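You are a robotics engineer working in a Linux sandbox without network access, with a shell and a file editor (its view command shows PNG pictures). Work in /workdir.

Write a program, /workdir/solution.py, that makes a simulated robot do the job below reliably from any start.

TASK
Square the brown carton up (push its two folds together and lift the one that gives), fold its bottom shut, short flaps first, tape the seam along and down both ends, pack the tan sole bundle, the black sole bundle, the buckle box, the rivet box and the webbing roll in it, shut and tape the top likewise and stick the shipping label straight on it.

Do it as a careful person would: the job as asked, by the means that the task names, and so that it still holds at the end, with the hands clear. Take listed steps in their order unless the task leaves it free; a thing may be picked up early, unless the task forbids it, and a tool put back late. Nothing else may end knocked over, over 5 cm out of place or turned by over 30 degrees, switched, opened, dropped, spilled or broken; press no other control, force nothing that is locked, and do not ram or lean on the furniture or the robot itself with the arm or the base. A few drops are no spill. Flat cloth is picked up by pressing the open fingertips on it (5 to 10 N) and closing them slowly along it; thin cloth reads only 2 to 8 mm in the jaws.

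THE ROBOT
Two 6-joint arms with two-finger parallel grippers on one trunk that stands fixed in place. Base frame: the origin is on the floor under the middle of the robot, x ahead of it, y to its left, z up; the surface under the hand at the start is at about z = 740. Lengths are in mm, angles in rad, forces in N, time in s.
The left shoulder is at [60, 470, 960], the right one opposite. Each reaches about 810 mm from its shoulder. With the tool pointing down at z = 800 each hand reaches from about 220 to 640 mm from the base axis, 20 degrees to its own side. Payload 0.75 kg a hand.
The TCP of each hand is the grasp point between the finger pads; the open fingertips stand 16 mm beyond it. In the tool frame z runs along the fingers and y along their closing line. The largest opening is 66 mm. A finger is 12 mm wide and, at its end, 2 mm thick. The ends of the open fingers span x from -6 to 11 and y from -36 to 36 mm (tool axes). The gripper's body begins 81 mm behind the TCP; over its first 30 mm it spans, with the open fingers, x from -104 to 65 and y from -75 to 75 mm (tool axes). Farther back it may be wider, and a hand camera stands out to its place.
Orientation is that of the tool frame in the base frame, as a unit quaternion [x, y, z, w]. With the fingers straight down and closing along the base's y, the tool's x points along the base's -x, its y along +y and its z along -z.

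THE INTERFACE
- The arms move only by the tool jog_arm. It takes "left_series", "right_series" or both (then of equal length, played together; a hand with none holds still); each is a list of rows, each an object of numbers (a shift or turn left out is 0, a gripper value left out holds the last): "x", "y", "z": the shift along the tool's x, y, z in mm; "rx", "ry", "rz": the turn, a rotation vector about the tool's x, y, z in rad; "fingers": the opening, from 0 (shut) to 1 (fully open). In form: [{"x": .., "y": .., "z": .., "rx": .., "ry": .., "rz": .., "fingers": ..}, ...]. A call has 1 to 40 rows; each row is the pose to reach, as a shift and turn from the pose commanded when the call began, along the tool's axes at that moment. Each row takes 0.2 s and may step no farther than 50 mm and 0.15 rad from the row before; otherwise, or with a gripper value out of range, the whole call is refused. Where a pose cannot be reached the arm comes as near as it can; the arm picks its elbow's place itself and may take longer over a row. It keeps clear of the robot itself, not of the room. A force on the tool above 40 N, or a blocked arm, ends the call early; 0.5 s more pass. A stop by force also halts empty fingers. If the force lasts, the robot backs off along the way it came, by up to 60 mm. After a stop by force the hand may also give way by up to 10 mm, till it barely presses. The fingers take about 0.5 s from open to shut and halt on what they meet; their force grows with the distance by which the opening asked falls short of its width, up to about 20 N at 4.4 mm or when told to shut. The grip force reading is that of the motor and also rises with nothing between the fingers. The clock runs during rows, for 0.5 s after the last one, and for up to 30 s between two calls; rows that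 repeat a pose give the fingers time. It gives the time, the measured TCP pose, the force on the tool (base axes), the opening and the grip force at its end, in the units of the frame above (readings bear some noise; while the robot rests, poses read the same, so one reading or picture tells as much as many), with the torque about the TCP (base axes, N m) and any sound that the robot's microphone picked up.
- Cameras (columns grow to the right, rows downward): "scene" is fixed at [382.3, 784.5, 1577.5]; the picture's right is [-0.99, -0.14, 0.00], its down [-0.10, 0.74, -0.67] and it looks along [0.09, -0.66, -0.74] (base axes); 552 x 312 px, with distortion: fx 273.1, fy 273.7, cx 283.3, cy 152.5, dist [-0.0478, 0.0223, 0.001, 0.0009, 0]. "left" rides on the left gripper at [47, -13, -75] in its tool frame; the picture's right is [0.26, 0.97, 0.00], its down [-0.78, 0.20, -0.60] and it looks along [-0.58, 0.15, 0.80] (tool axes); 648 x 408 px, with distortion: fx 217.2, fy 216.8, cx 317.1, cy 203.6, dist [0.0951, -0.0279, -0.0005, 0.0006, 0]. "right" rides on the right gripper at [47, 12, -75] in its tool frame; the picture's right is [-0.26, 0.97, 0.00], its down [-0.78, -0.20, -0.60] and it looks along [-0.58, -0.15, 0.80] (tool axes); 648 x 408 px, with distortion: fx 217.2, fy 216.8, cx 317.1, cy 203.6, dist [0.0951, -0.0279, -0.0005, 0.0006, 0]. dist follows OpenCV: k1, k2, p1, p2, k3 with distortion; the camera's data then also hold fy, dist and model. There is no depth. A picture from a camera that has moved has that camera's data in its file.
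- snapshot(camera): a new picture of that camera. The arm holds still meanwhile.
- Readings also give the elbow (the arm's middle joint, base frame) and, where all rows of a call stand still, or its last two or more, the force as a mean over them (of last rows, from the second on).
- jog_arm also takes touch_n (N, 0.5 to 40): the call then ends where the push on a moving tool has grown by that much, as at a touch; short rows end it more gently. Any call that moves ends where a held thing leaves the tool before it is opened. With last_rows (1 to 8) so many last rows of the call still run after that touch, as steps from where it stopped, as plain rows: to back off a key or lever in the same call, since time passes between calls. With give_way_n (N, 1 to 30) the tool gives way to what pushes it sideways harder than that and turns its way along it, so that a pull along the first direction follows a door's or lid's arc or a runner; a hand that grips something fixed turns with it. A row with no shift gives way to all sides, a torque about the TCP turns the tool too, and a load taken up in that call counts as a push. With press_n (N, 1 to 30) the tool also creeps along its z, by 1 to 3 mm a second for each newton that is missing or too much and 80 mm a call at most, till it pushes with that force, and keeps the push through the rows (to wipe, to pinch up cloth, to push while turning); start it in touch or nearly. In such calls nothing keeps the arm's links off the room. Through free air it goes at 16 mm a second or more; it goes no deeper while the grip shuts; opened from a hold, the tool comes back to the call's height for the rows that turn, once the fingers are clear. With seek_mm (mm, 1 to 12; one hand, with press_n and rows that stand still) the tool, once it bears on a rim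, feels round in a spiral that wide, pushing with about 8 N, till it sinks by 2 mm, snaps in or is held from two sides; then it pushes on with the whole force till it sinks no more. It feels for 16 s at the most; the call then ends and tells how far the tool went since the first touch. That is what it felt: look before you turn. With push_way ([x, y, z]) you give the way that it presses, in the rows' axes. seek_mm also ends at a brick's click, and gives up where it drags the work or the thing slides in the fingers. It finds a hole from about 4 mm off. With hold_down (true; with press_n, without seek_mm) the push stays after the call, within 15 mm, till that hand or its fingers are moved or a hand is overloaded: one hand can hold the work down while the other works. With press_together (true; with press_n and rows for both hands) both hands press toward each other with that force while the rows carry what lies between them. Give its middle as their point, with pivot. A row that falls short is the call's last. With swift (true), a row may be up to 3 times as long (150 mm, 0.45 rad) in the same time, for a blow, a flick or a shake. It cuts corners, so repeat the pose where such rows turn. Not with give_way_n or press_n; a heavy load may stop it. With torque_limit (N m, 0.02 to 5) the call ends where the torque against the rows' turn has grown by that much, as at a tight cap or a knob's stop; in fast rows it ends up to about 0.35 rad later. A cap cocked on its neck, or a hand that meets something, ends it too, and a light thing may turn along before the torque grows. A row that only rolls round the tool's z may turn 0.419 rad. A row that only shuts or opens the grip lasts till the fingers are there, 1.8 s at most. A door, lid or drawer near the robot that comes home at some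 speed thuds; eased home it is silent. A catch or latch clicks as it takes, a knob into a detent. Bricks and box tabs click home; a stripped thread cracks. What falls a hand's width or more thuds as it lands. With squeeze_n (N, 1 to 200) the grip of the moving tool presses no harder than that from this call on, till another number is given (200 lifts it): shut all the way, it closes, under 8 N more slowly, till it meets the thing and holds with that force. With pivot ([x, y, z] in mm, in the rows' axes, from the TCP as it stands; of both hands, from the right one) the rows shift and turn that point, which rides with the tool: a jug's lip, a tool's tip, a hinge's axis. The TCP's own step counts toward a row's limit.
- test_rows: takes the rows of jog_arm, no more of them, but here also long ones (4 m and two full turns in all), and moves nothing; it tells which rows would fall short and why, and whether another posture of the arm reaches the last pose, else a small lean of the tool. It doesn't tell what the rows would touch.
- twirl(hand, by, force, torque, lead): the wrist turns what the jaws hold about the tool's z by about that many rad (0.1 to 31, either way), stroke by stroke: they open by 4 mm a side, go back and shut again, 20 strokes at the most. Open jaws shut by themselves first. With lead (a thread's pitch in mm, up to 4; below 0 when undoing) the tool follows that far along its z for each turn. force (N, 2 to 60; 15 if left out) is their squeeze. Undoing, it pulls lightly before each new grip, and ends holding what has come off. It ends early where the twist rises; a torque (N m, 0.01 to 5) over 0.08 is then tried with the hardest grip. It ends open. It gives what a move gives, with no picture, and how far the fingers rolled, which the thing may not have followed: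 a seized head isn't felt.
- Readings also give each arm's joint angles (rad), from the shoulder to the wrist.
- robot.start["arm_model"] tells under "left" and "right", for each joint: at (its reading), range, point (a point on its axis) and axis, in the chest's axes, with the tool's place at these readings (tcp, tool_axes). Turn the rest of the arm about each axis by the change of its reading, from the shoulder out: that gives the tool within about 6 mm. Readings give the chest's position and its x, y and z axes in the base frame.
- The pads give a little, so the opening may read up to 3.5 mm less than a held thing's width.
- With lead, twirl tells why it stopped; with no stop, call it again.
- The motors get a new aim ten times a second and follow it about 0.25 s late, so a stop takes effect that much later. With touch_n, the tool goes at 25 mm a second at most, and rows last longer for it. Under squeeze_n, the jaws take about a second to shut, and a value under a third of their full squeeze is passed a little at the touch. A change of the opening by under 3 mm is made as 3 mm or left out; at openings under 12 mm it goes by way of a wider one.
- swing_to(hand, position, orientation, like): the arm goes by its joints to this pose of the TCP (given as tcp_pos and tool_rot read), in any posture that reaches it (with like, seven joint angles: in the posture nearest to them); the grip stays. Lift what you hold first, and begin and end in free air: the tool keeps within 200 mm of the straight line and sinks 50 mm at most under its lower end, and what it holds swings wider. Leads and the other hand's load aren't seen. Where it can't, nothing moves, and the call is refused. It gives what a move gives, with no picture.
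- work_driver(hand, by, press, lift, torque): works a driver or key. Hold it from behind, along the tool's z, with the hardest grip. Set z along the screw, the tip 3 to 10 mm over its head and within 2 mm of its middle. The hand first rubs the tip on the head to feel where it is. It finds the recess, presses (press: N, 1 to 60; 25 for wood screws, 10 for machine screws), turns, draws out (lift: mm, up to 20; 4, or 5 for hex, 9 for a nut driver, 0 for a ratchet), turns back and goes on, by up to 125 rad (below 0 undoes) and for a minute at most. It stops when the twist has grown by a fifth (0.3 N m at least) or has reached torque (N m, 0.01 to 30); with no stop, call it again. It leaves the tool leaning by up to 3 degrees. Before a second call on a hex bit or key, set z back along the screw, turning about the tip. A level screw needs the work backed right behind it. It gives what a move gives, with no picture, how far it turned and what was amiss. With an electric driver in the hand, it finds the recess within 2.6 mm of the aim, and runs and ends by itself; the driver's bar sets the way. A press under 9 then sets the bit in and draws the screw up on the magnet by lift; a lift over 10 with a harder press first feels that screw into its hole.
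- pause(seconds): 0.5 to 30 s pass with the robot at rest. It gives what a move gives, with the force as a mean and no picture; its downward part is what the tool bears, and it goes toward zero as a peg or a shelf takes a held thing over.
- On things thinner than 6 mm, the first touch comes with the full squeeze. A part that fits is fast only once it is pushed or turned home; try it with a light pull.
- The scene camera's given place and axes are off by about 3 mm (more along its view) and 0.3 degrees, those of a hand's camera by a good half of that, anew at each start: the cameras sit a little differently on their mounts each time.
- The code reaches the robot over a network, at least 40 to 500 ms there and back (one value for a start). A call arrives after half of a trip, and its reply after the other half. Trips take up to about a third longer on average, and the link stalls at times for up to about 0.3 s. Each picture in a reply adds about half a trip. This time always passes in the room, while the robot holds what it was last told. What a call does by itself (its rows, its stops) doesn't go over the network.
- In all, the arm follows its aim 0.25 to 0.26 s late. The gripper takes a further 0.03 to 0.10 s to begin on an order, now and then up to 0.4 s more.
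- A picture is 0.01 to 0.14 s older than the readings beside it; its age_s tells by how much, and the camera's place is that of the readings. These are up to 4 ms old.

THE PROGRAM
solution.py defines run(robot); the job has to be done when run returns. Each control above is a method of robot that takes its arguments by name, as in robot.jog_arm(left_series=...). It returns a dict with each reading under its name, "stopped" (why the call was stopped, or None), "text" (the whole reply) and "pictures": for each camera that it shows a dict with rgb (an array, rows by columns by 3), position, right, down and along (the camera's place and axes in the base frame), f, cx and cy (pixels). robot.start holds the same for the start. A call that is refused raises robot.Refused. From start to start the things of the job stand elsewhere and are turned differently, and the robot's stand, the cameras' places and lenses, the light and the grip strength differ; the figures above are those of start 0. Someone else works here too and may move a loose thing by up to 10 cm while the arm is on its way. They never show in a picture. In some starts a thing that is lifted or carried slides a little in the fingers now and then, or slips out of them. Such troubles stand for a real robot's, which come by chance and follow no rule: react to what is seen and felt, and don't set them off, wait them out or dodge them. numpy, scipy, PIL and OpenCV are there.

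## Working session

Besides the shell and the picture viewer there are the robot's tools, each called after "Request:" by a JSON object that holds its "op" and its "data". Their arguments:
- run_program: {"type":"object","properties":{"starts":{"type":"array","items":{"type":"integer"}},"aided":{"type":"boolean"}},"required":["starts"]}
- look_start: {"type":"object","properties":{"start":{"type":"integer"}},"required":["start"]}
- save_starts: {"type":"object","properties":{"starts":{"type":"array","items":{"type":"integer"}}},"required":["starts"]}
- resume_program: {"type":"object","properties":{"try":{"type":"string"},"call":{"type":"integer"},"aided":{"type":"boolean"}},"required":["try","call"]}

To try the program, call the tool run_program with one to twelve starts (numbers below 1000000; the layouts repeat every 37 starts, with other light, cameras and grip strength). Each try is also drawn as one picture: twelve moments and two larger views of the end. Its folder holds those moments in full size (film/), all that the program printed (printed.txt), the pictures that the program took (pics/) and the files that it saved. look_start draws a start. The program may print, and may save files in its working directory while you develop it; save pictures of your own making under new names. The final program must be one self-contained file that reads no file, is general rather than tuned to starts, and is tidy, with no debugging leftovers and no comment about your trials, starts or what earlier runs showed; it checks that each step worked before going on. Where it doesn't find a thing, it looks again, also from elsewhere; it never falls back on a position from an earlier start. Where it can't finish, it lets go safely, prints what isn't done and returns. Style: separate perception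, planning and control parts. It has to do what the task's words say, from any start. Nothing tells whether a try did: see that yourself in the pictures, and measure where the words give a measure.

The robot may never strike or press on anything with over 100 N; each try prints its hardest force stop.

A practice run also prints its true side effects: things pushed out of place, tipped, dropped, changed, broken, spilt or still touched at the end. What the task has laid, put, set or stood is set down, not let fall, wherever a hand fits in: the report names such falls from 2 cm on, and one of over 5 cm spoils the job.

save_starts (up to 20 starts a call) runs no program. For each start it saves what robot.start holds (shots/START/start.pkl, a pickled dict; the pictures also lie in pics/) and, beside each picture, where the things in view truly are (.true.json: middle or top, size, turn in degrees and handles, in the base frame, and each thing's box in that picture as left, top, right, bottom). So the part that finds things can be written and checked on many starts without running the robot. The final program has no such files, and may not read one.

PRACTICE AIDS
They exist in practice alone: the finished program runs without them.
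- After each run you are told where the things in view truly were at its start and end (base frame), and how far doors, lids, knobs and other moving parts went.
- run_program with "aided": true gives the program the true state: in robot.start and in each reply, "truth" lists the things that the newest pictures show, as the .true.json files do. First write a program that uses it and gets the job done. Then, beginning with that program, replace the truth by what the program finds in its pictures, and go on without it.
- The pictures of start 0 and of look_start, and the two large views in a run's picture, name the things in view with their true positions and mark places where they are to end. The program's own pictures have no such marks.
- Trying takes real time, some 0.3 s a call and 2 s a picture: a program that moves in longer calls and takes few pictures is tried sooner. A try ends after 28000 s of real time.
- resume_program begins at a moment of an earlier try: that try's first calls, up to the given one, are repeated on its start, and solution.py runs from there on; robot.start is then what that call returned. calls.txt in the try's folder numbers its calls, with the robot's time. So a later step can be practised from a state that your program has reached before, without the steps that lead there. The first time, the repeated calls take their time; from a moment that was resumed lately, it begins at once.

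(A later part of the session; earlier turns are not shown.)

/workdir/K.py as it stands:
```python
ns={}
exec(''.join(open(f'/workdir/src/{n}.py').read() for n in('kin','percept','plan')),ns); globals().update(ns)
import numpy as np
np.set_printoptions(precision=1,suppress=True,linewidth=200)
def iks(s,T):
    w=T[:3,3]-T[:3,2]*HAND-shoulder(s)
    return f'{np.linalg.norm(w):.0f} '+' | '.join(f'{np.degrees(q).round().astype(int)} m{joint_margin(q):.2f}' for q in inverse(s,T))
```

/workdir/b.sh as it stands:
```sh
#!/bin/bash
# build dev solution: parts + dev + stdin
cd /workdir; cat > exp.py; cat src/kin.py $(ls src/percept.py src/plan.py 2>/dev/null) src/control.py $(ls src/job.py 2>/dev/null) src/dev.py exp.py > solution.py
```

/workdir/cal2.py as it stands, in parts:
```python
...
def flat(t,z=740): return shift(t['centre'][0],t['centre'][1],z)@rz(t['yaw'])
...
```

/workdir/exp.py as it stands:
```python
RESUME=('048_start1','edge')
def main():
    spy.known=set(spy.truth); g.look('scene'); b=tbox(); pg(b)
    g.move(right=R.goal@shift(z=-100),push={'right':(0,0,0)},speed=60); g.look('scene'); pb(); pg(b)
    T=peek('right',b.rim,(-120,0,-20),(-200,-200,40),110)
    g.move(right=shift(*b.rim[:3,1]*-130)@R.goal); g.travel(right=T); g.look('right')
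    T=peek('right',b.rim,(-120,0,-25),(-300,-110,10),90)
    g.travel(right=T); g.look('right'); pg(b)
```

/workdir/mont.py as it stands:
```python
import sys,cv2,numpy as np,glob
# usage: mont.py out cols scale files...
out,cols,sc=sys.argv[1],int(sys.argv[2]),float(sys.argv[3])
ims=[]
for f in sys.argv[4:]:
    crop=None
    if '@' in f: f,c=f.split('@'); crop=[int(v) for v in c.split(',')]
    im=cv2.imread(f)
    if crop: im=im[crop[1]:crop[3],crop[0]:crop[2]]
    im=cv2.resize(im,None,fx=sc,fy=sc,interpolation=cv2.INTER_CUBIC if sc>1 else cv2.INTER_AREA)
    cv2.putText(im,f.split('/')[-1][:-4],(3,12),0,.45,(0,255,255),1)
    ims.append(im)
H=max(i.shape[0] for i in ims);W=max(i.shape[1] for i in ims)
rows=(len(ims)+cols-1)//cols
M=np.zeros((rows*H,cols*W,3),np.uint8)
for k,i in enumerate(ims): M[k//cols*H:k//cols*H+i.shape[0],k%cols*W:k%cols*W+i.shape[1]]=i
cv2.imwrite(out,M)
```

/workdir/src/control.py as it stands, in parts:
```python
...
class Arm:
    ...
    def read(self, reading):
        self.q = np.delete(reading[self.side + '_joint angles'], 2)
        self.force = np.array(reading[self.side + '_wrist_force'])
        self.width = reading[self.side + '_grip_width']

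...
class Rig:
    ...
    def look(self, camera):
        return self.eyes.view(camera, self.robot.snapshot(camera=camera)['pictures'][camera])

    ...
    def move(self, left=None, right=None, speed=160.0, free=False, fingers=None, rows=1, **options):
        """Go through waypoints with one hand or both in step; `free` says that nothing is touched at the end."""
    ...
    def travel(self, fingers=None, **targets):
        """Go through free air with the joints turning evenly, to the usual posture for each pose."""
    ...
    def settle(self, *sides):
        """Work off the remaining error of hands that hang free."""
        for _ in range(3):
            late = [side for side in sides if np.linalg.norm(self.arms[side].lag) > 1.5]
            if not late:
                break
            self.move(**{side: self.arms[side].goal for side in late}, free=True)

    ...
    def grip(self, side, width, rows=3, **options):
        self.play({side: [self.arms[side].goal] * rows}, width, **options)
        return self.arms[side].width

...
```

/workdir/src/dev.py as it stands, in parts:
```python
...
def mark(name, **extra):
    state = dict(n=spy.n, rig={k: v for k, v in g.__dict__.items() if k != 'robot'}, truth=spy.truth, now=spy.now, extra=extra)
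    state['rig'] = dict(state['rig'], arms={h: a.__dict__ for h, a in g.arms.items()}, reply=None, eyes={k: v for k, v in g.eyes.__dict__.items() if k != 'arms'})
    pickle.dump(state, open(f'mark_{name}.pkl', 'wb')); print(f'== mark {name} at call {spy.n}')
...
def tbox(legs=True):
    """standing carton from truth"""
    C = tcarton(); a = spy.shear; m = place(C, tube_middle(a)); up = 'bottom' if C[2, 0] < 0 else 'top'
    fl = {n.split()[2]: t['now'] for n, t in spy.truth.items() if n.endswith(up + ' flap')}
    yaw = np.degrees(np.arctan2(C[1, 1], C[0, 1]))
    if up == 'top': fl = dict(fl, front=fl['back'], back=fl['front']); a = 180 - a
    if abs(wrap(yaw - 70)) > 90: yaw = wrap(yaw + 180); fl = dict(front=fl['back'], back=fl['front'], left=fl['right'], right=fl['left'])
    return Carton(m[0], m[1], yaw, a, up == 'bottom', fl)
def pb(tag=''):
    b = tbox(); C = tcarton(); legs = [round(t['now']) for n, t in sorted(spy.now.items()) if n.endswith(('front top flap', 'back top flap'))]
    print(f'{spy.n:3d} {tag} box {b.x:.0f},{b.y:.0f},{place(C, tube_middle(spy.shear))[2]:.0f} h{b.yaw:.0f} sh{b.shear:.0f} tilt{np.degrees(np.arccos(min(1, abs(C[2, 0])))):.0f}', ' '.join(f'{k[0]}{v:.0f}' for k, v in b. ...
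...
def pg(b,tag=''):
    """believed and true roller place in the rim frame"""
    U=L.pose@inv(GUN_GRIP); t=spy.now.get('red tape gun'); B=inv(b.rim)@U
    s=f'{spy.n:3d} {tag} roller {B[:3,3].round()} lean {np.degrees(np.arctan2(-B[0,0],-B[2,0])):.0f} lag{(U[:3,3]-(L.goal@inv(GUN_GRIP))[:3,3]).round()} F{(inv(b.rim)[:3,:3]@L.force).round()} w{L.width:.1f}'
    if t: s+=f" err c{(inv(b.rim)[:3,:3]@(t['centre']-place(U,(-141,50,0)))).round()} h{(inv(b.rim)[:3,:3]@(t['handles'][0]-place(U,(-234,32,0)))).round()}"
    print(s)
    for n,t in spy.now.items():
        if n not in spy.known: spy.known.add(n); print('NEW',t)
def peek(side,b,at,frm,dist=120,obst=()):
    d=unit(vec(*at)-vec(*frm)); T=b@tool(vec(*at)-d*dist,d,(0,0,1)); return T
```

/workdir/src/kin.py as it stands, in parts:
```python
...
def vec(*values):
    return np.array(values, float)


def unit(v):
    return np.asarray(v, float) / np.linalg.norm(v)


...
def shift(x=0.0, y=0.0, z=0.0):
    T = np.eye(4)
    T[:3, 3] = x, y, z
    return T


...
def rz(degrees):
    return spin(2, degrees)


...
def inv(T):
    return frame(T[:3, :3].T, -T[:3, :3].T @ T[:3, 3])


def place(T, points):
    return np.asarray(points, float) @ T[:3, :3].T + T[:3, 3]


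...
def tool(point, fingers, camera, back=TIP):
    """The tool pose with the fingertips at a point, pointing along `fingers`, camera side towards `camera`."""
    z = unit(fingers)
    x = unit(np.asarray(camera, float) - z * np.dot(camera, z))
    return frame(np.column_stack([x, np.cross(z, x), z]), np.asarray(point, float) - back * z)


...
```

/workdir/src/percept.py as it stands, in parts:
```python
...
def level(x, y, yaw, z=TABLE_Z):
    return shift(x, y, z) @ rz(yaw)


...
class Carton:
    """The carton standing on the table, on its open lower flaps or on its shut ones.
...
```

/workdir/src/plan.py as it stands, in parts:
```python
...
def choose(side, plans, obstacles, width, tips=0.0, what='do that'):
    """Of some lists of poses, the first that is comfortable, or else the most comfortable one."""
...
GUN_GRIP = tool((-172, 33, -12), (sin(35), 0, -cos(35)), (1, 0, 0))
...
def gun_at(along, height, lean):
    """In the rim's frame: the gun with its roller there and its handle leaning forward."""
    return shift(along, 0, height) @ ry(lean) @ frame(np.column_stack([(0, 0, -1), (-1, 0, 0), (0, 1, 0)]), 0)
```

View /workdir/v/a.png

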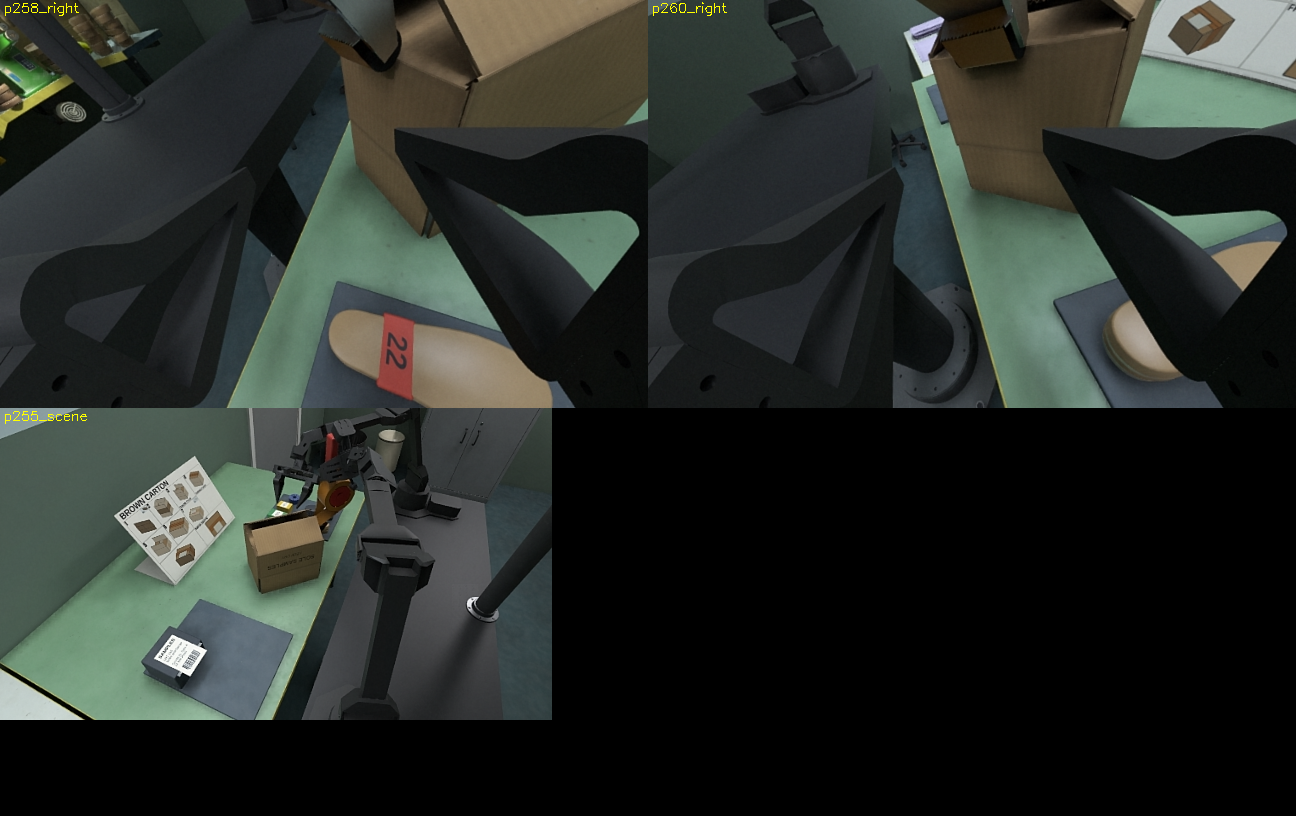

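```bash
cd /workdir; python3 mont.py v/a.png 2 4.0 runs/049_start1/p258_right.png@300,0,460,110 runs/049_start1/p260_right.png@260,0,420,110 runs/046_start1/p210_left.png@250,110,410,220 runs/046_start1/p212_left.png@200,50,360,160
```

```text
(no output)
```

View /workdir/v/a.png

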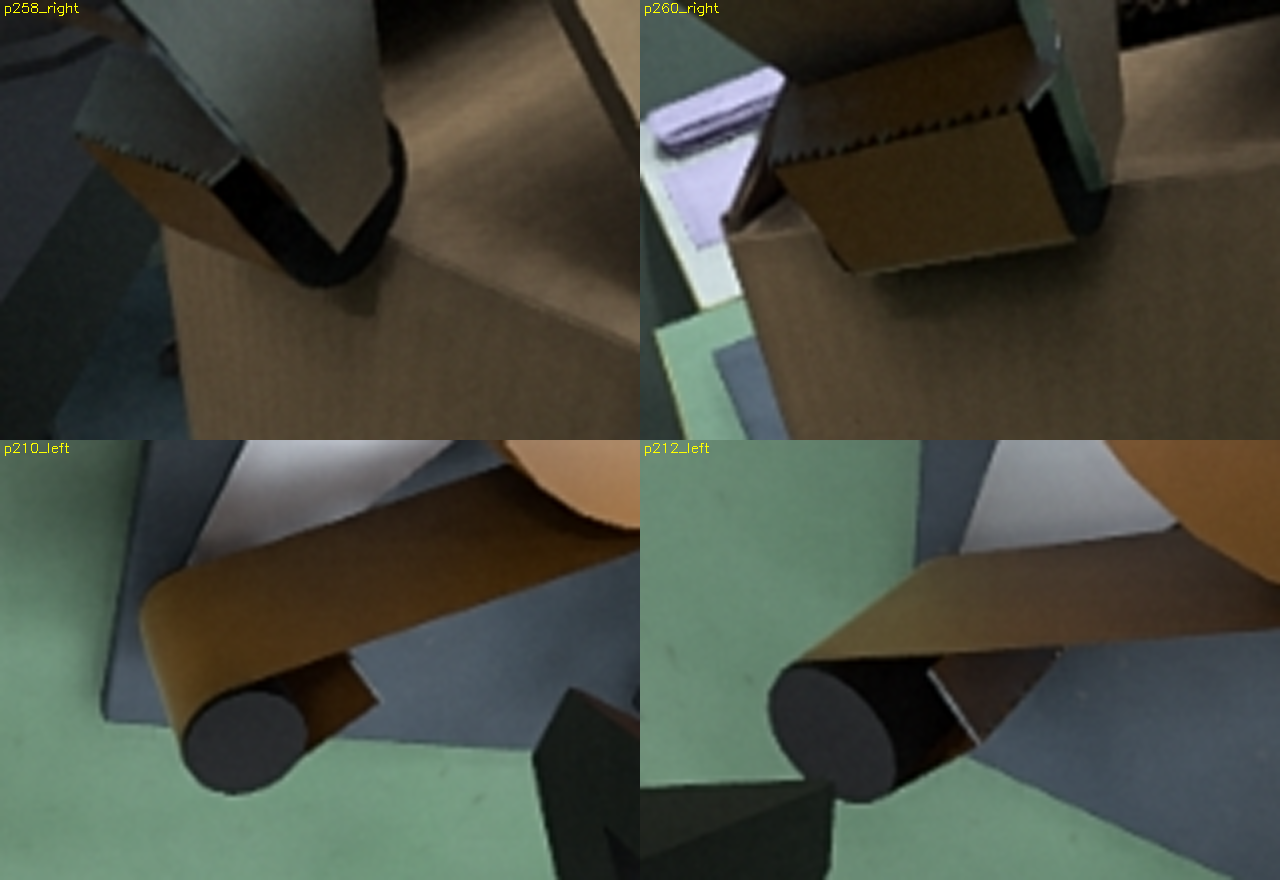

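```bash
cd /workdir
./b.sh <<'E'
RESUME=('018_start1','cal')
def main():
    spy.known=set(spy.truth); U=level(453,311,0,778)@shift(141,-50,0); T=U@GUN_GRIP
    b=Carton(395,100,15); b.rim=level(395,100,15,749)
    g.travel(left=shift(z=110)@T,right=peek('right',b.rim,(30,0,25),(0,-200,70),100),fingers={'left':46,'right':66}); g.move(left=shift(z=50)@T,free=True); g.settle('left')
    g.move(left=T,speed=60,free=True); g.settle('left'); print(g.grip('left',0,rows=5))
    L.weight,L.weight_at,L.push_at=4.0,place(inv(GUN_GRIP),(-130,45,0)),inv(GUN_GRIP)[:3,3]
    g.move(left=shift(z=120)@T)
    def at(a,h,l): return b.rim@gun_at(a,h,l)@GUN_GRIP
    def f(x,z): return {'left':b.rim[:3,:3]@(x,0,z)}
    g.travel(left=at(0,90,30)); g.look('scene'); mark('flat')
    for l in (65,35):
        g.move(left=[at(0,50,l),at(0,24,l)],free=True); g.settle('left'); g.move(left=at(0,12,l),speed=20); g.move(left=at(0,12,l),rows=3,push=f(0,-6)); g.look('right'); pg(b,f'down {l}')
        g.move(left=at(40,12,l),speed=30); g.look('right'); pg(b,'moved')
        g.move(left=at(40,30,l),speed=30,push=f(0,0)); g.look('right'); pg(b,'up'); mark(f'up{l}')
E
python3 mock.py 1 2>&1 | grep -i -E -A3 "trouble|row|error|mark"
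```

```text
== mark flat at call 32
 36 down 65 roller [ 0. -0. 12.] lean 65 lag[-0. -0. -0.] F[0. 0. 0.] w0.0 err c[  4. 189. -88.] h[-182.  195. -111.]
TROUBLE the left arm cannot reach [573. 149. 867.] [1148] g.move(left=at(40,12,l),speed=30); g.look('right'); pg(b,'moved')
```

```bash
cd /workdir; sed 's/level(395,100,15,749)/level(395,110,28,749)/; s/(65,35)/(60,30)/' exp.py > /tmp/e.py; ./b.sh < /tmp/e.py; python3 mock.py 1 2>&1 | grep -i -E -A3 "trouble|row|error|mark"
```

```text
TROUBLE the right arm cannot reach [459.  17. 799.] [1139] g.travel(left=shift(z=110)@T,right=peek('right',b.rim,(30,0,25),(0,-200,70),100),fingers={'left':46,'right':66}); g.move(left=shift(z=50)@T,free=True); g.settle('left')
```

```bash
cd /workdir; python3 - <<'E'
import re
s=open('src/dev.py').read()
s=s[:s.index('def peek')]+'''def peek(side,b,at,frm,dist=120,obst=()):
    d=unit(vec(*at)-vec(*frm)); return choose(side,([b@tool(vec(*at)-d*dist,d,(0,0,1))@rz(k)] for k in (0,180,90,-90)),list(obst),66)[0]
'''
open('src/dev.py','w').write(s)
E
sed 's/(0,-200,70),100/(-20,-200,120),100,[block(shift(),(0,-900,0),(900,900,752))]/' exp.py > /tmp/e.py; ./b.sh < /tmp/e.py; python3 mock.py 1 2>&1 | grep -i -E -A3 "trouble|row|error|mark"
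```

```text
== mark flat at call 32
 36 down 60 roller [ 0.  0. 12.] lean 60 lag[0. 0. 0.] F[0. 0. 0.] w0.0 err c[ 48. 150. -97.] h[-132.  178. -128.]
 38 moved roller [40. -0. 12.] lean 60 lag[ 0. -0.  0.] F[0. 0. 0.] w0.0 err c[  8. 150. -97.] h[-172.  178. -128.]
 40 up roller [40. -0. 30.] lean 60 lag[-0. -0.  0.] F[0. 0. 0.] w0.0 err c[   8.  150. -115.] h[-172.  178. -146.]
== mark up60 at call 40
 44 down 30 roller [ 0.  0. 12.] lean 30 lag[ 0.  0. -0.] F[0. 0. 0.] w0.0 err c[ 118.  150. -130.] h[ -34.  178. -202.]
 46 moved roller [40. -0. 12.] lean 30 lag[-0. -0.  0.] F[0. 0. 0.] w0.0 err c[  78.  150. -130.] h[ -74.  178. -202.]
 48 up roller [40. -0. 30.] lean 30 lag[ 0. -0.  0.] F[0. 0. 0.] w0.0 err c[  78.  150. -148.] h[ -74.  178. -220.]
== mark up30 at call 48
```

Request:
{"op": "resume_program", "data": {"try": "runs/018_start1", "call": 25, "aided": true}}

```text
start 1: the program ran to its end; ended at 90 s after 30 calls; force stops 0; side effects: tape gun is still touched; picture: runs/050_start1/film.png
truly, at the start (base frame, mm): tan sole bundle middle [405.0, -250.0, 768.0], turned -87.0 degrees; brown carton inside top [395.0, 100.0, 823.0], turned -90.0 degrees; black sole bundle middle [405.0, -340.0, 768.0], turned -87.0 degrees; buckle box middle [560.0, -242.0, 767.0], turned -94.0 degrees; rivet box middle [560.0, -320.0, 765.0], turned -94.0 degrees; webbing roll middle [545.0, -403.0, 761.0], turned -90.0 degrees; shipping label middle [525.0, 460.0, 824.0], turned -90.0 degrees; brown carton right bottom flap middle [353.0, -90.0, 745.0], turned to -0.0 degrees (shut 90.0, open 0.0); brown carton back bottom flap middle [349.0, -60.0, 751.0], turned to 0.0 degrees (shut 90.0, open 0.0); brown carton back wall middle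 [440.0, -60.0, 751.0], turned to 178.0 degrees (shut 90.0, open 0.0); sample board middle [470.0, -325.0, 744.0], turned -90.0 degrees; brown carton left bottom flap middle [353.0, 130.0, 748.0], turned to 0.0 degrees (shut 90.0, open 0.0); brown carton front bottom flap middle [349.0, 100.0, 742.0], turned to 0.0 degrees (shut 90.0, open 0.0); brown carton back top flap middle [531.0, -60.0, 751.0], turned to 0.0 degrees (shut 90.0, open 0.0); brown carton left wall middle [440.0, 130.0, 748.0], turned to 2.0 degrees (shut 90.0, open 0.0); brown carton left top flap middle [527.0, 130.0, 748.0], turned to 0.0 degrees (shut 90.0, open 0.0)
truly, at the end (base frame, mm): tan sole bundle middle [405.0, -250.0, 768.0], turned -87.0 degrees; brown carton inside top [395.0, 100.0, 823.0], turned -90.0 degrees; black sole bundle middle [405.0, -340.0, 768.0], turned -87.0 degrees; buckle box middle [560.0, -242.0, 767.0], turned -94.0 degrees; webbing roll middle [545.0, -403.0, 761.0], turned -90.0 degrees; shipping label middle [525.0, 460.0, 824.0], turned -90.0 degrees; red tape gun middle [455.0, 141.0, 926.0], turned -149.0 degrees; brown carton back wall middle [440.0, -60.0, 751.0], turned to 178.0 degrees (shut 90.0, open 0.0); brown carton left wall middle [440.0, 130.0, 748.0], turned to 2.0 degrees (shut 90.0, open 0.0); brown carton back top flap middle [531.0, -60.0, 751.0], turned to 0.0 degrees (shut 90.0, open 0.0); brown carton front top flap middle [531.0, 100.0, 742.0], turned to 0.0 degrees (shut 90.0, open 0.0); brown carton back bottom flap middle [349.0, -60.0, 751.0], turned to 0.0 degrees (shut 90.0, open 0.0); brown carton front bottom flap middle [349.0, 100.0, 742.0], turned to 0.0 degrees (shut 90.0, open 0.0); brown carton left top flap middle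 [527.0, 130.0, 748.0], turned to 0.0 degrees (shut 90.0, open 0.0); brown carton left bottom flap middle [353.0, 130.0, 748.0], turned to 0.0 degrees (shut 90.0, open 0.0); tape and label board middle [460.0, 385.0, 744.0], turned -90.0 degrees
truly, parts that move: brown carton right bottom flap turns from 90 (shut) to 0 (open) degrees: -0 at the start, -0 to -0 on the way, -0 at the end; brown carton back bottom flap turns from 90 (shut) to 0 (open) degrees: 0 at the start, 0 to 0 on the way, 0 at the end; brown carton back wall turns from 90 (shut) to 0 (open) degrees: 178 at the start, 178 to 178 on the way, 178 at the end; brown carton left bottom flap turns from 90 (shut) to 0 (open) degrees: 0 at the start, 0 to 0 on the way, 0 at the end; brown carton front bottom flap turns from 90 (shut) to 0 (open) degrees: 0 at the start, 0 to 0 on the way, 0 at the end; brown carton back top flap turns from 90 (shut) to 0 (open) degrees: 0 at the start, 0 to 0 on the way, 0 at the end; brown carton left wall turns from 90 (shut) to 0 (open) degrees: 2 at the start, 2 to 2 on the way, 2 at the end; brown carton left top flap turns from 90 (shut) to 0 (open) degrees: 0 at the start, 0 to 0 on the way, 0 at the end
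21.8
== mark flat at call 33
 40 down 60 roller [ 4. -1. 11.] lean 60 lag[ 5.  1. -1.] F[-2.  3.  4.] w21.8 err c[-0. -1.  3.] h[-0.  1.  3.]
 42 moved roller [39.  1. 11.] lean 60 lag[-2. -0. -1.] F[-5.  3.  3.] w21.8 err c[ 1. -0.  2.] h[1. 2. 1.]
 44 up roller [39.  1. 24.] lean 60 lag[-1.  1. -6.] F[ 5. -3. -8.] w21.8 err c[ 0. -0.  2.] h[-0.  2.  2.]
== mark up60 at call 44
 51 down 30 roller [ 1. -1. 12.] lean 30 lag[ 1. -1.  0.] F[ 1. -1.  5.] w21.8 err c[-1. -1.  2.] h[-0.  2.  2.]
 53 moved roller [40.  2. 12.] lean 30 lag[-0.  2.  0.] F[-3.  3.  0.] w21.8 err c[-1. -1.  1.] h[-0.  1.  2.]
 55 up roller [40.  1. 28.] lean 30 lag[-0.  1. -2.] F[-0. -1. -7.] w21.8 err c[-0. -1.  2.] h[-0.  1.  2.]
== mark up30 at call 55
```

```bash
cd /workdir; python3 mont.py v/a.png 3 1.3 $(for n in 040 042 044 051 053 055; do echo runs/050_start1/p${n}_right.png@170,0,490,230; done)
```

```text
(no output)
```

View /workdir/v/a.png

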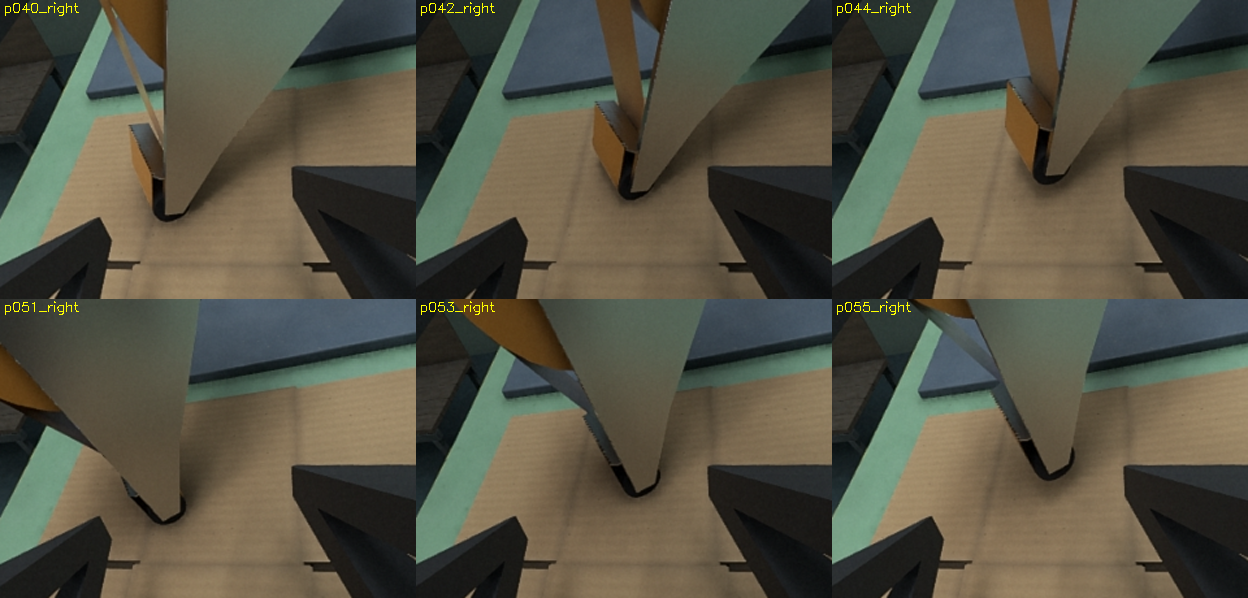

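```bash
cd /workdir; ./b.sh <<'E'
RESUME=('050_start1','up30')
def main():
    spy.known=set(spy.truth); b=Carton(395,100,15); b.rim=level(395,110,28,749)
    def at(a,h,l): return b.rim@gun_at(a,h,l)@GUN_GRIP
    def f(x,z): return {'left':b.rim[:3,:3]@(x,0,z)}
    for l,F in ((10,14),(-10,8),(-30,8)):
        g.move(left=[at(10,40,l),at(10,24,l)],free=True); g.move(left=at(10,12,l),speed=20); g.move(left=at(10,12,l),rows=3,push=f(0,-F)); pg(b,f'down {l}')
        g.move(left=at(60,12,l),speed=30); g.look('right'); pg(b,'moved')
        if any('heard' in e['reply'].get('text','') for e in spy.log): mark('stuck'); break
        g.move(left=at(60,30,l),speed=30,push=f(0,0)); g.look('right'); pg(b,'up'); mark(f'up{l}')
E
python3 mock.py 1 2>&1 | grep -i -E -A3 "trouble|row|error"
```

```text
TROUBLE the left arm cannot reach [347.  86. 946.] [1141] g.move(left=[at(10,40,l),at(10,24,l)],free=True); g.move(left=at(10,12,l),speed=20); g.move(left=at(10,12,l),rows=3,push=f(0,-F)); pg(b,f'down {l}')
```

Request:
{"op": "resume_program", "data": {"try": "runs/050_start1", "call": 55, "aided": true}}

```text
start 1: the program ran to its end; ended at 99 s after 7 calls; force stops 0; side effects: tape gun is still touched; picture: runs/051_start1/film.png
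truly, at the start (base frame, mm): tan sole bundle middle [405.0, -250.0, 768.0], turned -87.0 degrees; brown carton inside top [395.0, 100.0, 823.0], turned -90.0 degrees; black sole bundle middle [405.0, -340.0, 768.0], turned -87.0 degrees; buckle box middle [560.0, -242.0, 767.0], turned -94.0 degrees; rivet box middle [560.0, -320.0, 765.0], turned -94.0 degrees; webbing roll middle [545.0, -403.0, 761.0], turned -90.0 degrees; shipping label middle [525.0, 460.0, 824.0], turned -90.0 degrees; brown carton right bottom flap middle [353.0, -90.0, 745.0], turned to -0.0 degrees (shut 90.0, open 0.0); brown carton back bottom flap middle [349.0, -60.0, 751.0], turned to 0.0 degrees (shut 90.0, open 0.0); brown carton back wall middle [440.0, -60.0, 751.0], turned to 178.0 degrees (shut 90.0, open 0.0); sample board middle [470.0, -325.0, 744.0], turned -90.0 degrees; brown carton left bottom flap middle [353.0, 130.0, 748.0], turned to 0.0 degrees (shut 90.0, open 0.0); brown carton front bottom flap middle [349.0, 100.0, 742.0], turned to 0.0 degrees (shut 90.0, open 0.0); brown carton back top flap middle [531.0, -60.0, 751.0], turned to 0.0 degrees (shut 90.0, open 0.0); brown carton left wall middle [440.0, 130.0, 748.0], turned to 2.0 degrees (shut 90.0, open 0.0); brown carton left top flap middle [527.0, 130.0, 748.0], turned to 0.0 degrees (shut 90.0, open 0.0)
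truly, at the end (base frame, mm): brown carton middle [440.0, 100.0, 742.0], turned -90.0 degrees; tan sole bundle middle [405.0, -250.0, 768.0], turned -87.0 degrees; brown carton inside top [395.0, 100.0, 823.0], turned -90.0 degrees; black sole bundle middle [405.0, -340.0, 768.0], turned -87.0 degrees; buckle box middle [560.0, -242.0, 767.0], turned -94.0 degrees; shipping label middle [525.0, 460.0, 824.0], turned -90.0 degrees; red tape gun middle [426.0, 126.0, 926.0], turned -142.0 degrees; brown carton back wall middle [440.0, -60.0, 751.0], turned to 178.0 degrees (shut 90.0, open 0.0); brown carton left wall middle [440.0, 130.0, 748.0], turned to 2.0 degrees (shut 90.0, open 0.0); brown carton back top flap middle [531.0, -60.0, 751.0], turned to 0.0 degrees (shut 90.0, open 0.0); brown carton front top flap middle [531.0, 100.0, 742.0], turned to 0.0 degrees (shut 90.0, open 0.0); brown carton back bottom flap middle [349.0, -60.0, 751.0], turned to 0.0 degrees (shut 90.0, open 0.0); brown carton front bottom flap middle [349.0, 100.0, 742.0], turned to 0.0 degrees (shut 90.0, open 0.0); brown carton left top flap middle [527.0, 130.0, 748.0], turned to 0.0 degrees (shut 90.0, open 0.0); brown carton left bottom flap middle [353.0, 130.0, 748.0], turned to 0.0 degrees (shut 90.0, open 0.0); tape and label board middle [460.0, 385.0, 744.0], turned -90.0 degrees
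truly, parts that move: brown carton right bottom flap turns from 90 (shut) to 0 (open) degrees: -0 at the start, -0 to -0 on the way, -0 at the end; brown carton back bottom flap turns from 90 (shut) to 0 (open) degrees: 0 at the start, 0 to 0 on the way, 0 at the end; brown carton back wall turns from 90 (shut) to 0 (open) degrees: 178 at the start, 178 to 178 on the way, 178 at the end; brown carton left bottom flap turns from 90 (shut) to 0 (open) degrees: 0 at the start, 0 to 0 on the way, 0 at the end; brown carton front bottom flap turns from 90 (shut) to 0 (open) degrees: 0 at the start, 0 to 0 on the way, 0 at the end; brown carton back top flap turns from 90 (shut) to 0 (open) degrees: 0 at the start, 0 to 0 on the way, 0 at the end; brown carton left wall turns from 90 (shut) to 0 (open) degrees: 2 at the start, 2 to 2 on the way, 2 at the end; brown carton left top flap turns from 90 (shut) to 0 (open) degrees: 0 at the start, 0 to 0 on the way, 0 at the end
 58 down 10 roller [11. -1. 13.] lean 10 lag[ 1. -1.  1.] F[-1.  1. 12.] w21.8 err c[-2. -1.  2.] h[-2.  1.  2.]
 60 moved roller [57. -2. 12.] lean 10 lag[-1. -3. -0.] F[-3.  4.  8.] w21.8 err c[-0. -1.  2.] h[-1.  1.  2.]
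 62 up roller [60.  2. 27.] lean 10 lag[-1.  1. -3.] F[ 0. -0. -7.] w21.8 err c[-1. -2.  3.] h[-1.  1.  2.]
== mark up10 at call 62
TROUBLE the left arm cannot reach [347.  86. 946.] [1141] g.move(left=[at(10,40,l),at(10,24,l)],free=True); g.move(left=at(10,12,l),speed=20); g.move(left=at(10,12,l),rows=3,push=f(0,-F)); pg(b,f'down {l}')
```

```bash
cd /workdir; python3 - <<'E'
from K import *
for h in (28,45,60):
  F=level(405,110,h,749)
  for l in (10,-10,-25,-38): print(h,l,iks('left',F@gun_at(10,20,l)@GUN_GRIP))
E
python3 mont.py v/a.png 2 1.5 $(for n in 060 062; do echo runs/051_start1/p${n}_right.png@170,0,490,230; done)
```

```text
28 10 371 [ 34  11 116  84  28 -92] m1.04 | [ 34  11 116 -96 -28  88] m1.04
28 -10 335 [  51    7  124  152    7 -167] m0.15 | [ 51   7 124 -28  -7  13] m0.94
28 -25 322 [  64   10  127 -133   21  115] m0.73 | [ 64  10 127  47 -21 -65] m0.89
28 -38 322 [  73   18  127 -124   38  104] m0.89 | [ 73  18 127  56 -38 -76] m0.89
45 10 351 [  42    7  121  110    9 -104] m1.00 | [ 42   7 121 -70  -9  76] m1.00
45 -10 357 [  59   10  119 -100   18  100] m1.03 | [ 59  10 119  80 -18 -80] m1.03
45 -25 374 [ 70  18 115 -96  35  92] m0.91 | [ 70  18 115  84 -35 -88] m0.91
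45 -38 394 [ 77  27 110 -95  47  87] m0.75 | [ 77  27 110  85 -47 -93] m0.75
60 10 349 [  49    7  121 -106   11  125] m0.87 | [ 49   7 121  74 -11 -55] m1.00
60 -10 391 [ 64  16 111 -81  33  93] m0.95 | [ 64  16 111  99 -33 -87] m0.95
60 -25 428 [ 72  26 101 -79  48  84] m0.77 | [ 72  26 101 101 -48 -96] m0.77
60 -38 461 [ 77  36  92 -79  59  77] m0.59 | [  77   36   92  101  -59 -103] m0.59
```

```bash
cd /workdir; ./b.sh <<'E'
RESUME=('051_start1','up10')
def main():
    spy.known=set(spy.truth); b=Carton(395,100,15); b.rim=level(415,90,60,749)
    def at(a,h,l): return b.rim@gun_at(a,h,l)@GUN_GRIP
    def f(x,z): return {'left':b.rim[:3,:3]@(x,0,z)}
    g.move(left=shift(z=130)@L.goal); g.travel(left=at(10,150,-10))
    for l,F in ((-8,8),(-22,8),(-35,8)):
        g.move(left=[at(10,40,l),at(10,24,l)],free=True); g.move(left=at(10,12,l),speed=20); g.move(left=at(10,12,l),rows=3,push=f(0,-F)); pg(b,f'down {l}')
        g.move(left=at(60,12,l),speed=30); g.look('right'); pg(b,'moved')
        if any('heard' in e['reply'].get('text','') for e in spy.log): mark('stuck'); break
        g.move(left=at(60,30,l),speed=30,push=f(0,0)); g.look('right'); pg(b,'up'); mark(f'up{l}')
E
python3 mock.py 1 2>&1 | grep -i -E -A3 "trouble|row|error"
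```

```text
(no output)
```

Request:
{"op": "resume_program", "data": {"try": "runs/051_start1", "call": 62, "aided": true}}

```text
start 1: the program ran to its end; ended at 130 s after 23 calls; force stops 0; side effects: tape gun is still touched; carton back top is still touched; picture: runs/052_start1/film.png
truly, at the start (base frame, mm): tan sole bundle middle [405.0, -250.0, 768.0], turned -87.0 degrees; brown carton inside top [395.0, 100.0, 823.0], turned -90.0 degrees; black sole bundle middle [405.0, -340.0, 768.0], turned -87.0 degrees; buckle box middle [560.0, -242.0, 767.0], turned -94.0 degrees; rivet box middle [560.0, -320.0, 765.0], turned -94.0 degrees; webbing roll middle [545.0, -403.0, 761.0], turned -90.0 degrees; shipping label middle [525.0, 460.0, 824.0], turned -90.0 degrees; brown carton right bottom flap middle [353.0, -90.0, 745.0], turned to -0.0 degrees (shut 90.0, open 0.0); brown carton back bottom flap middle [349.0, -60.0, 751.0], turned to 0.0 degrees (shut 90.0, open 0.0); brown carton back wall middle [440.0, -60.0, 751.0], turned to 178.0 degrees (shut 90.0, open 0.0); sample board middle [470.0, -325.0, 744.0], turned -90.0 degrees; brown carton left bottom flap middle [353.0, 130.0, 748.0], turned to 0.0 degrees (shut 90.0, open 0.0); brown carton front bottom flap middle [349.0, 100.0, 742.0], turned to 0.0 degrees (shut 90.0, open 0.0); brown carton back top flap middle [531.0, -60.0, 751.0], turned to 0.0 degrees (shut 90.0, open 0.0); brown carton left wall middle [440.0, 130.0, 748.0], turned to 2.0 degrees (shut 90.0, open 0.0); brown carton left top flap middle [527.0, 130.0, 748.0], turned to 0.0 degrees (shut 90.0, open 0.0)
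truly, at the end (base frame, mm): brown carton middle [440.0, 100.0, 745.0], turned -90.0 degrees; tan sole bundle middle [405.0, -250.0, 768.0], turned -87.0 degrees; brown carton inside top [396.0, 98.0, 826.0], turned -90.0 degrees; black sole bundle middle [405.0, -340.0, 768.0], turned -87.0 degrees; buckle box middle [560.0, -242.0, 767.0], turned -94.0 degrees; shipping label middle [525.0, 460.0, 824.0], turned -90.0 degrees; red tape gun middle [375.0, 19.0, 866.0], turned 51.0 degrees; brown carton back wall middle [440.0, -60.0, 750.0], turned to 178.0 degrees (shut 90.0, open 0.0); brown carton back top flap middle [531.0, -60.0, 750.0], turned to 0.2 degrees (shut 90.0, open 0.0); brown carton left wall middle [440.0, 130.0, 752.0], turned to 2.0 degrees (shut 90.0, open 0.0); brown carton front top flap middle [531.0, 100.0, 745.0], turned to 0.0 degrees (shut 90.0, open 0.0); brown carton back bottom flap middle [349.0, -60.0, 750.0], turned to 0.0 degrees (shut 90.0, open 0.0); brown carton front bottom flap middle [349.0, 100.0, 745.0], turned to 0.0 degrees (shut 90.0, open 0.0); brown carton left top flap middle [528.0, 130.0, 752.0], turned to 0.0 degrees (shut 90.0, open 0.0); brown carton left bottom flap middle [353.0, 130.0, 752.0], turned to 0.0 degrees (shut 90.0, open 0.0); sample board middle [470.0, -325.0, 744.0], turned -90.0 degrees
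truly, parts that move: brown carton right bottom flap turns from 90 (shut) to 0 (open) degrees: -0 at the start, -0 to -0 on the way, -0 at the end; brown carton back bottom flap turns from 90 (shut) to 0 (open) degrees: 0 at the start, 0 to 0 on the way, 0 at the end; brown carton back wall turns from 90 (shut) to 0 (open) degrees: 178 at the start, 178 to 178 on the way, 178 at the end; brown carton left bottom flap turns from 90 (shut) to 0 (open) degrees: 0 at the start, 0 to 0 on the way, 0 at the end; brown carton front bottom flap turns from 90 (shut) to 0 (open) degrees: 0 at the start, 0 to 0 on the way, 0 at the end; brown carton back top flap turns from 90 (shut) to 0 (open) degrees: 0 at the start, 0 to 0.2 on the way, 0.2 at the end; brown carton left wall turns from 90 (shut) to 0 (open) degrees: 2 at the start, 2 to 2 on the way, 2 at the end; brown carton left top flap turns from 90 (shut) to 0 (open) degrees: 0 at the start, 0 to 0 on the way, 0 at the end
 67 down -8 roller [11. -1. 11.] lean -8 lag[ 1.  1. -1.] F[ 2.  0. 10.] w21.8 err c[-0. -1.  2.] h[-3.  1.  2.]
 69 moved roller [57.  2.  9.] lean -8 lag[-4. -2. -3.] F[-3. -4.  4.] w21.8 err c[ 1. -2.  2.] h[-3.  1.  3.]
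 71 up roller [63.  6. 20.] lean -8 lag[ -4.   5. -10.] F[ 1. -1. -7.] w21.8 err c[ 0. -1.  2.] h[-4.  1.  3.]
== mark up-8 at call 71
 74 down -22 roller [10. -2. 14.] lean -21 lag[ 2. -1.  2.] F[ 4.  5. 14.] w22.0 err c[-0. -2.  2.] h[-5.  4.  1.]
NEW {'name': 'carton leaflet', 'centre': [840.0, 20.0, 873.0], 'size': [420.0, 193.0, 265.0], 'yaw': -90.0, 'tilt': 0, 'foot_top_z': [740.0, 1005.0]}
 76 moved roller [53.  6.  3.] lean -21 lag[-9. -3. -9.] F[-3. -3.  3.] w22.6 err c[ 1. -2.  2.] h[-7.  2.  1.]
 78 up roller [56.  8. 17.] lean -22 lag[ -9.   0. -13.] F[ 0.  0. -7.] w21.8 err c[-0. -2.  1.] h[-2.  3.  1.]
== mark up-22 at call 78
 81 down -35 roller [19. -9. 24.] lean -36 lag[13.  4. 12.] F[ 9.  1. 21.] w24.4 err c[5. 1. 2.] h[-7. -2. -5.]
 83 moved roller [28. -1. 17.] lean -32 lag[-15. -28.   5.] F[-3.  1. 15.] w22.9 err c[ 3. -4.  2.] h[-5.  2. -1.]
 85 up roller [35.  2. 25.] lean -33 lag[-14. -20.  -5.] F[-2.  2.  0.] w22.6 err c[ 2. -5.  1.] h[-5.  4. -1.]
== mark up-35 at call 85
```

```bash
cd /workdir; python3 mont.py v/a.png 3 1.0 $(for n in 069 071 076 078 083 085; do echo runs/052_start1/p${n}_right.png@120,0,540,260; done)
```

```text
(no output)
```

View /workdir/v/a.png

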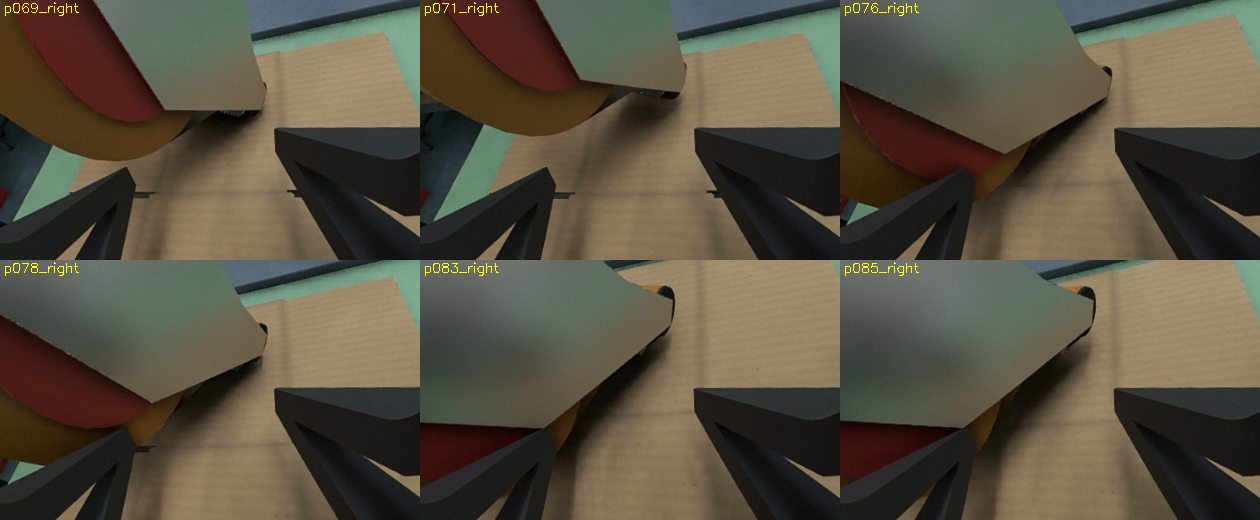

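```bash
cd /workdir
./b.sh <<'E'
RESUME=('048_start1','wall')
def main():
    spy.known=set(spy.truth); g.look('scene'); b=tbox()
    def at(a,h,l=8): return b.rim@gun_at(a,h,l)@GUN_GRIP
    def f(x,z): return {'left':b.rim[:3,:3]@(x,0,z)}
    g.move(left=[at(-138,28,3),at(-100,26)],free=True,speed=80); g.move(left=at(-100,14),speed=20); g.move(left=at(-100,14),rows=3,push=f(0,-6)); pg(b,'down')
    g.move(left=at(-80,14),speed=30); pg(b); g.move(left=at(-55,14),speed=30,push=f(0,-12)); g.look('scene'); pg(b); pb(); mark('top')
    g.move(right=R.goal@shift(z=-20),push={'right':(0,0,0)},speed=40); g.move(right=R.goal@shift(z=-80)); g.look('scene'); pg(b); pb()
    T=peek('right',b.rim,(-60,0,10),(-130,-200,150),110)
    g.move(right=shift(*b.rim[:3,1]*-130)@R.goal); g.travel(right=T); g.look('right')
    for a in (-20,40): g.move(left=at(a,14),speed=40); g.look('right'); pg(b)
    g.look('scene'); pb(); mark('mid')
E
python3 mock.py 1 2>&1 | grep -i -E -A3 "trouble|row|error"
```

```text
(no output)
```

Request:
{"op": "resume_program", "data": {"try": "runs/048_start1", "call": 239, "aided": true}}

```text
start 1: the program ran to its end; ended at 469 s after 18 calls; force stops 0; side effects: tape gun is still touched; picture: runs/053_start1/film.png
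truly, at the start (base frame, mm): tan sole bundle middle [405.0, -250.0, 768.0], turned -87.0 degrees; brown carton inside top [395.0, 100.0, 823.0], turned -90.0 degrees; black sole bundle middle [405.0, -340.0, 768.0], turned -87.0 degrees; buckle box middle [560.0, -242.0, 767.0], turned -94.0 degrees; rivet box middle [560.0, -320.0, 765.0], turned -94.0 degrees; webbing roll middle [545.0, -403.0, 761.0], turned -90.0 degrees; shipping label middle [525.0, 460.0, 824.0], turned -90.0 degrees; brown carton right bottom flap middle [353.0, -90.0, 745.0], turned to -0.0 degrees (shut 90.0, open 0.0); brown carton back bottom flap middle [349.0, -60.0, 751.0], turned to 0.0 degrees (shut 90.0, open 0.0); brown carton back wall middle [440.0, -60.0, 751.0], turned to 178.0 degrees (shut 90.0, open 0.0); sample board middle [470.0, -325.0, 744.0], turned -90.0 degrees; brown carton left bottom flap middle [353.0, 130.0, 748.0], turned to 0.0 degrees (shut 90.0, open 0.0); brown carton front bottom flap middle [349.0, 100.0, 742.0], turned to 0.0 degrees (shut 90.0, open 0.0); brown carton back top flap middle [531.0, -60.0, 751.0], turned to 0.0 degrees (shut 90.0, open 0.0); brown carton left wall middle [440.0, 130.0, 748.0], turned to 2.0 degrees (shut 90.0, open 0.0); brown carton left top flap middle [527.0, 130.0, 748.0], turned to 0.0 degrees (shut 90.0, open 0.0)
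truly, at the end (base frame, mm): brown carton middle [329.0, 40.0, 871.0], turned -134.0 degrees; tan sole bundle middle [405.0, -250.0, 768.0], turned -87.0 degrees; brown carton inside top [388.0, -17.0, 916.0], turned -134.0 degrees; black sole bundle middle [405.0, -340.0, 768.0], turned -87.0 degrees; buckle box middle [560.0, -242.0, 767.0], turned -94.0 degrees; shipping label middle [525.0, 460.0, 824.0], turned -90.0 degrees; red tape gun middle [410.0, -33.0, 1081.0], turned -70.0 degrees; brown carton right bottom flap middle [338.0, -70.0, 918.0], turned to 90.0 degrees (shut 90.0, open 0.0); brown carton back bottom flap middle [414.0, -48.0, 922.0], turned to 90.3 degrees (shut 90.0, open 0.0); brown carton back wall middle [444.0, -76.0, 871.0], turned to 91.6 degrees (shut 90.0, open 0.0); brown carton right wall middle [309.0, -99.0, 871.0], turned to 88.4 degrees (shut 90.0, open 0.0); brown carton front bottom flap middle [358.0, 12.0, 922.0], turned to 89.9 degrees (shut 90.0, open 0.0); brown carton left bottom flap middle [435.0, 34.0, 918.0], turned to 90.0 degrees (shut 90.0, open 0.0); brown carton right top flap middle [309.0, -99.0, 784.0], turned to 0.0 degrees (shut 90.0, open 0.0); brown carton back top flap middle [443.0, -75.0, 780.0], turned to 1.9 degrees (shut 90.0, open 0.0); brown carton left wall middle [464.0, 62.0, 871.0], turned to 88.4 degrees (shut 90.0, open 0.0)
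truly, parts that move: brown carton right bottom flap turns from 90 (shut) to 0 (open) degrees: -0 at the start, -0 to 90 on the way, 90 at the end; brown carton back bottom flap turns from 90 (shut) to 0 (open) degrees: 0 at the start, 0 to 90.3 on the way, 90.3 at the end; brown carton back wall turns from 90 (shut) to 0 (open) degrees: 178 at the start, 91.5 to 178 on the way, 91.6 at the end; brown carton left bottom flap turns from 90 (shut) to 0 (open) degrees: 0 at the start, 0 to 90 on the way, 90 at the end; brown carton front bottom flap turns from 90 (shut) to 0 (open) degrees: 0 at the start, 0 to 90.3 on the way, 89.9 at the end; brown carton back top flap turns from 90 (shut) to 0 (open) degrees: 0 at the start, 0 to 1.9 on the way, 1.9 at the end; brown carton left wall turns from 90 (shut) to 0 (open) degrees: 2 at the start, 2 to 88.5 on the way, 88.4 at the end; brown carton left top flap turns from 90 (shut) to 0 (open) degrees: 0 at the start, 0 to 0 on the way, 0 at the end
   !!243 heard: rip
243 down roller [-102.    1.   13.] lean 8 lag[-2. -0. -1.] F[-2. -5.  1.] w21.8 err c[ 0. -1.  2.] h[-1.  0.  3.]
244  roller [-86.   4.  13.] lean 9 lag[-7. -2. -1.] F[-5. -6.  1.] w21.8 err c[-0. -1.  2.] h[-1.  1.  3.]
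   !!245 heard: rip
246  roller [-65.   5.  13.] lean 9 lag[-10.  -4.  -1.] F[-3. -5.  6.] w21.8 err c[ 0. -0.  2.] h[-1.  0.  3.]
246  box 386,-18,871 h46 sh88 tilt0 f90 l90 b90 r90 legs []
== mark top at call 246
   !!248 heard: rip
249  roller [-95.   9.  23.] lean 10 lag[-34. -23.   9.] F[-9. -5.  6.] w22.3 err c[ -2. -11.   3.] h[ 3. 20. -3.]
249  box 387,-18,871 h46 sh88 tilt0 f90 l90 b90 r90 legs []
   !!250 heard: snap
254  roller [-27.   5.  11.] lean 9 lag[-9. -1. -3.] F[-3. -5.  4.] w21.8 err c[  0. -30.   3.] h[-2. -4. -0.]
256  roller [33.  5. 11.] lean 9 lag[-8. -2. -3.] F[-2. -5.  4.] w21.8 err c[  0. -31.   2.] h[-2. -4. -0.]
257  box 386,-18,871 h46 sh88 tilt0 f90 l90 b90 r90 legs [2]
== mark mid at call 257
```

```bash
cd /workdir; ls runs/053_start1/*.png; python3 mont.py v/a.png 3 2.0 runs/053_start1/p246_scene.png@200,40,400,220 runs/053_start1/p249_scene.png@200,40,400,220 runs/053_start1/p257_scene.png@200,40,400,220; python3 mont.py v/b.png 3 1.0 $(for n in 252 254 256; do echo runs/053_start1/p${n}_right.png@120,0,540,300; done); python3 -c "
import cv2,numpy as np
a,b=cv2.imread('v/a.png'),cv2.imread('v/b.png'); M=np.zeros((a.shape[0]+b.shape[0],max(a.shape[1],b.shape[1]),3),np.uint8); M[:a.shape[0],:a.shape[1]]=a; M[a.shape[0]:,:b.shape[1]]=b; cv2.imwrite('v/a.png',M)"
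```

```text
runs/053_start1/film.png
runs/053_start1/p000_left.png
runs/053_start1/p240_scene.png
runs/053_start1/p246_scene.png
runs/053_start1/p249_scene.png
runs/053_start1/p252_right.png
runs/053_start1/p254_right.png
runs/053_start1/p256_right.png
runs/053_start1/p257_scene.png
```

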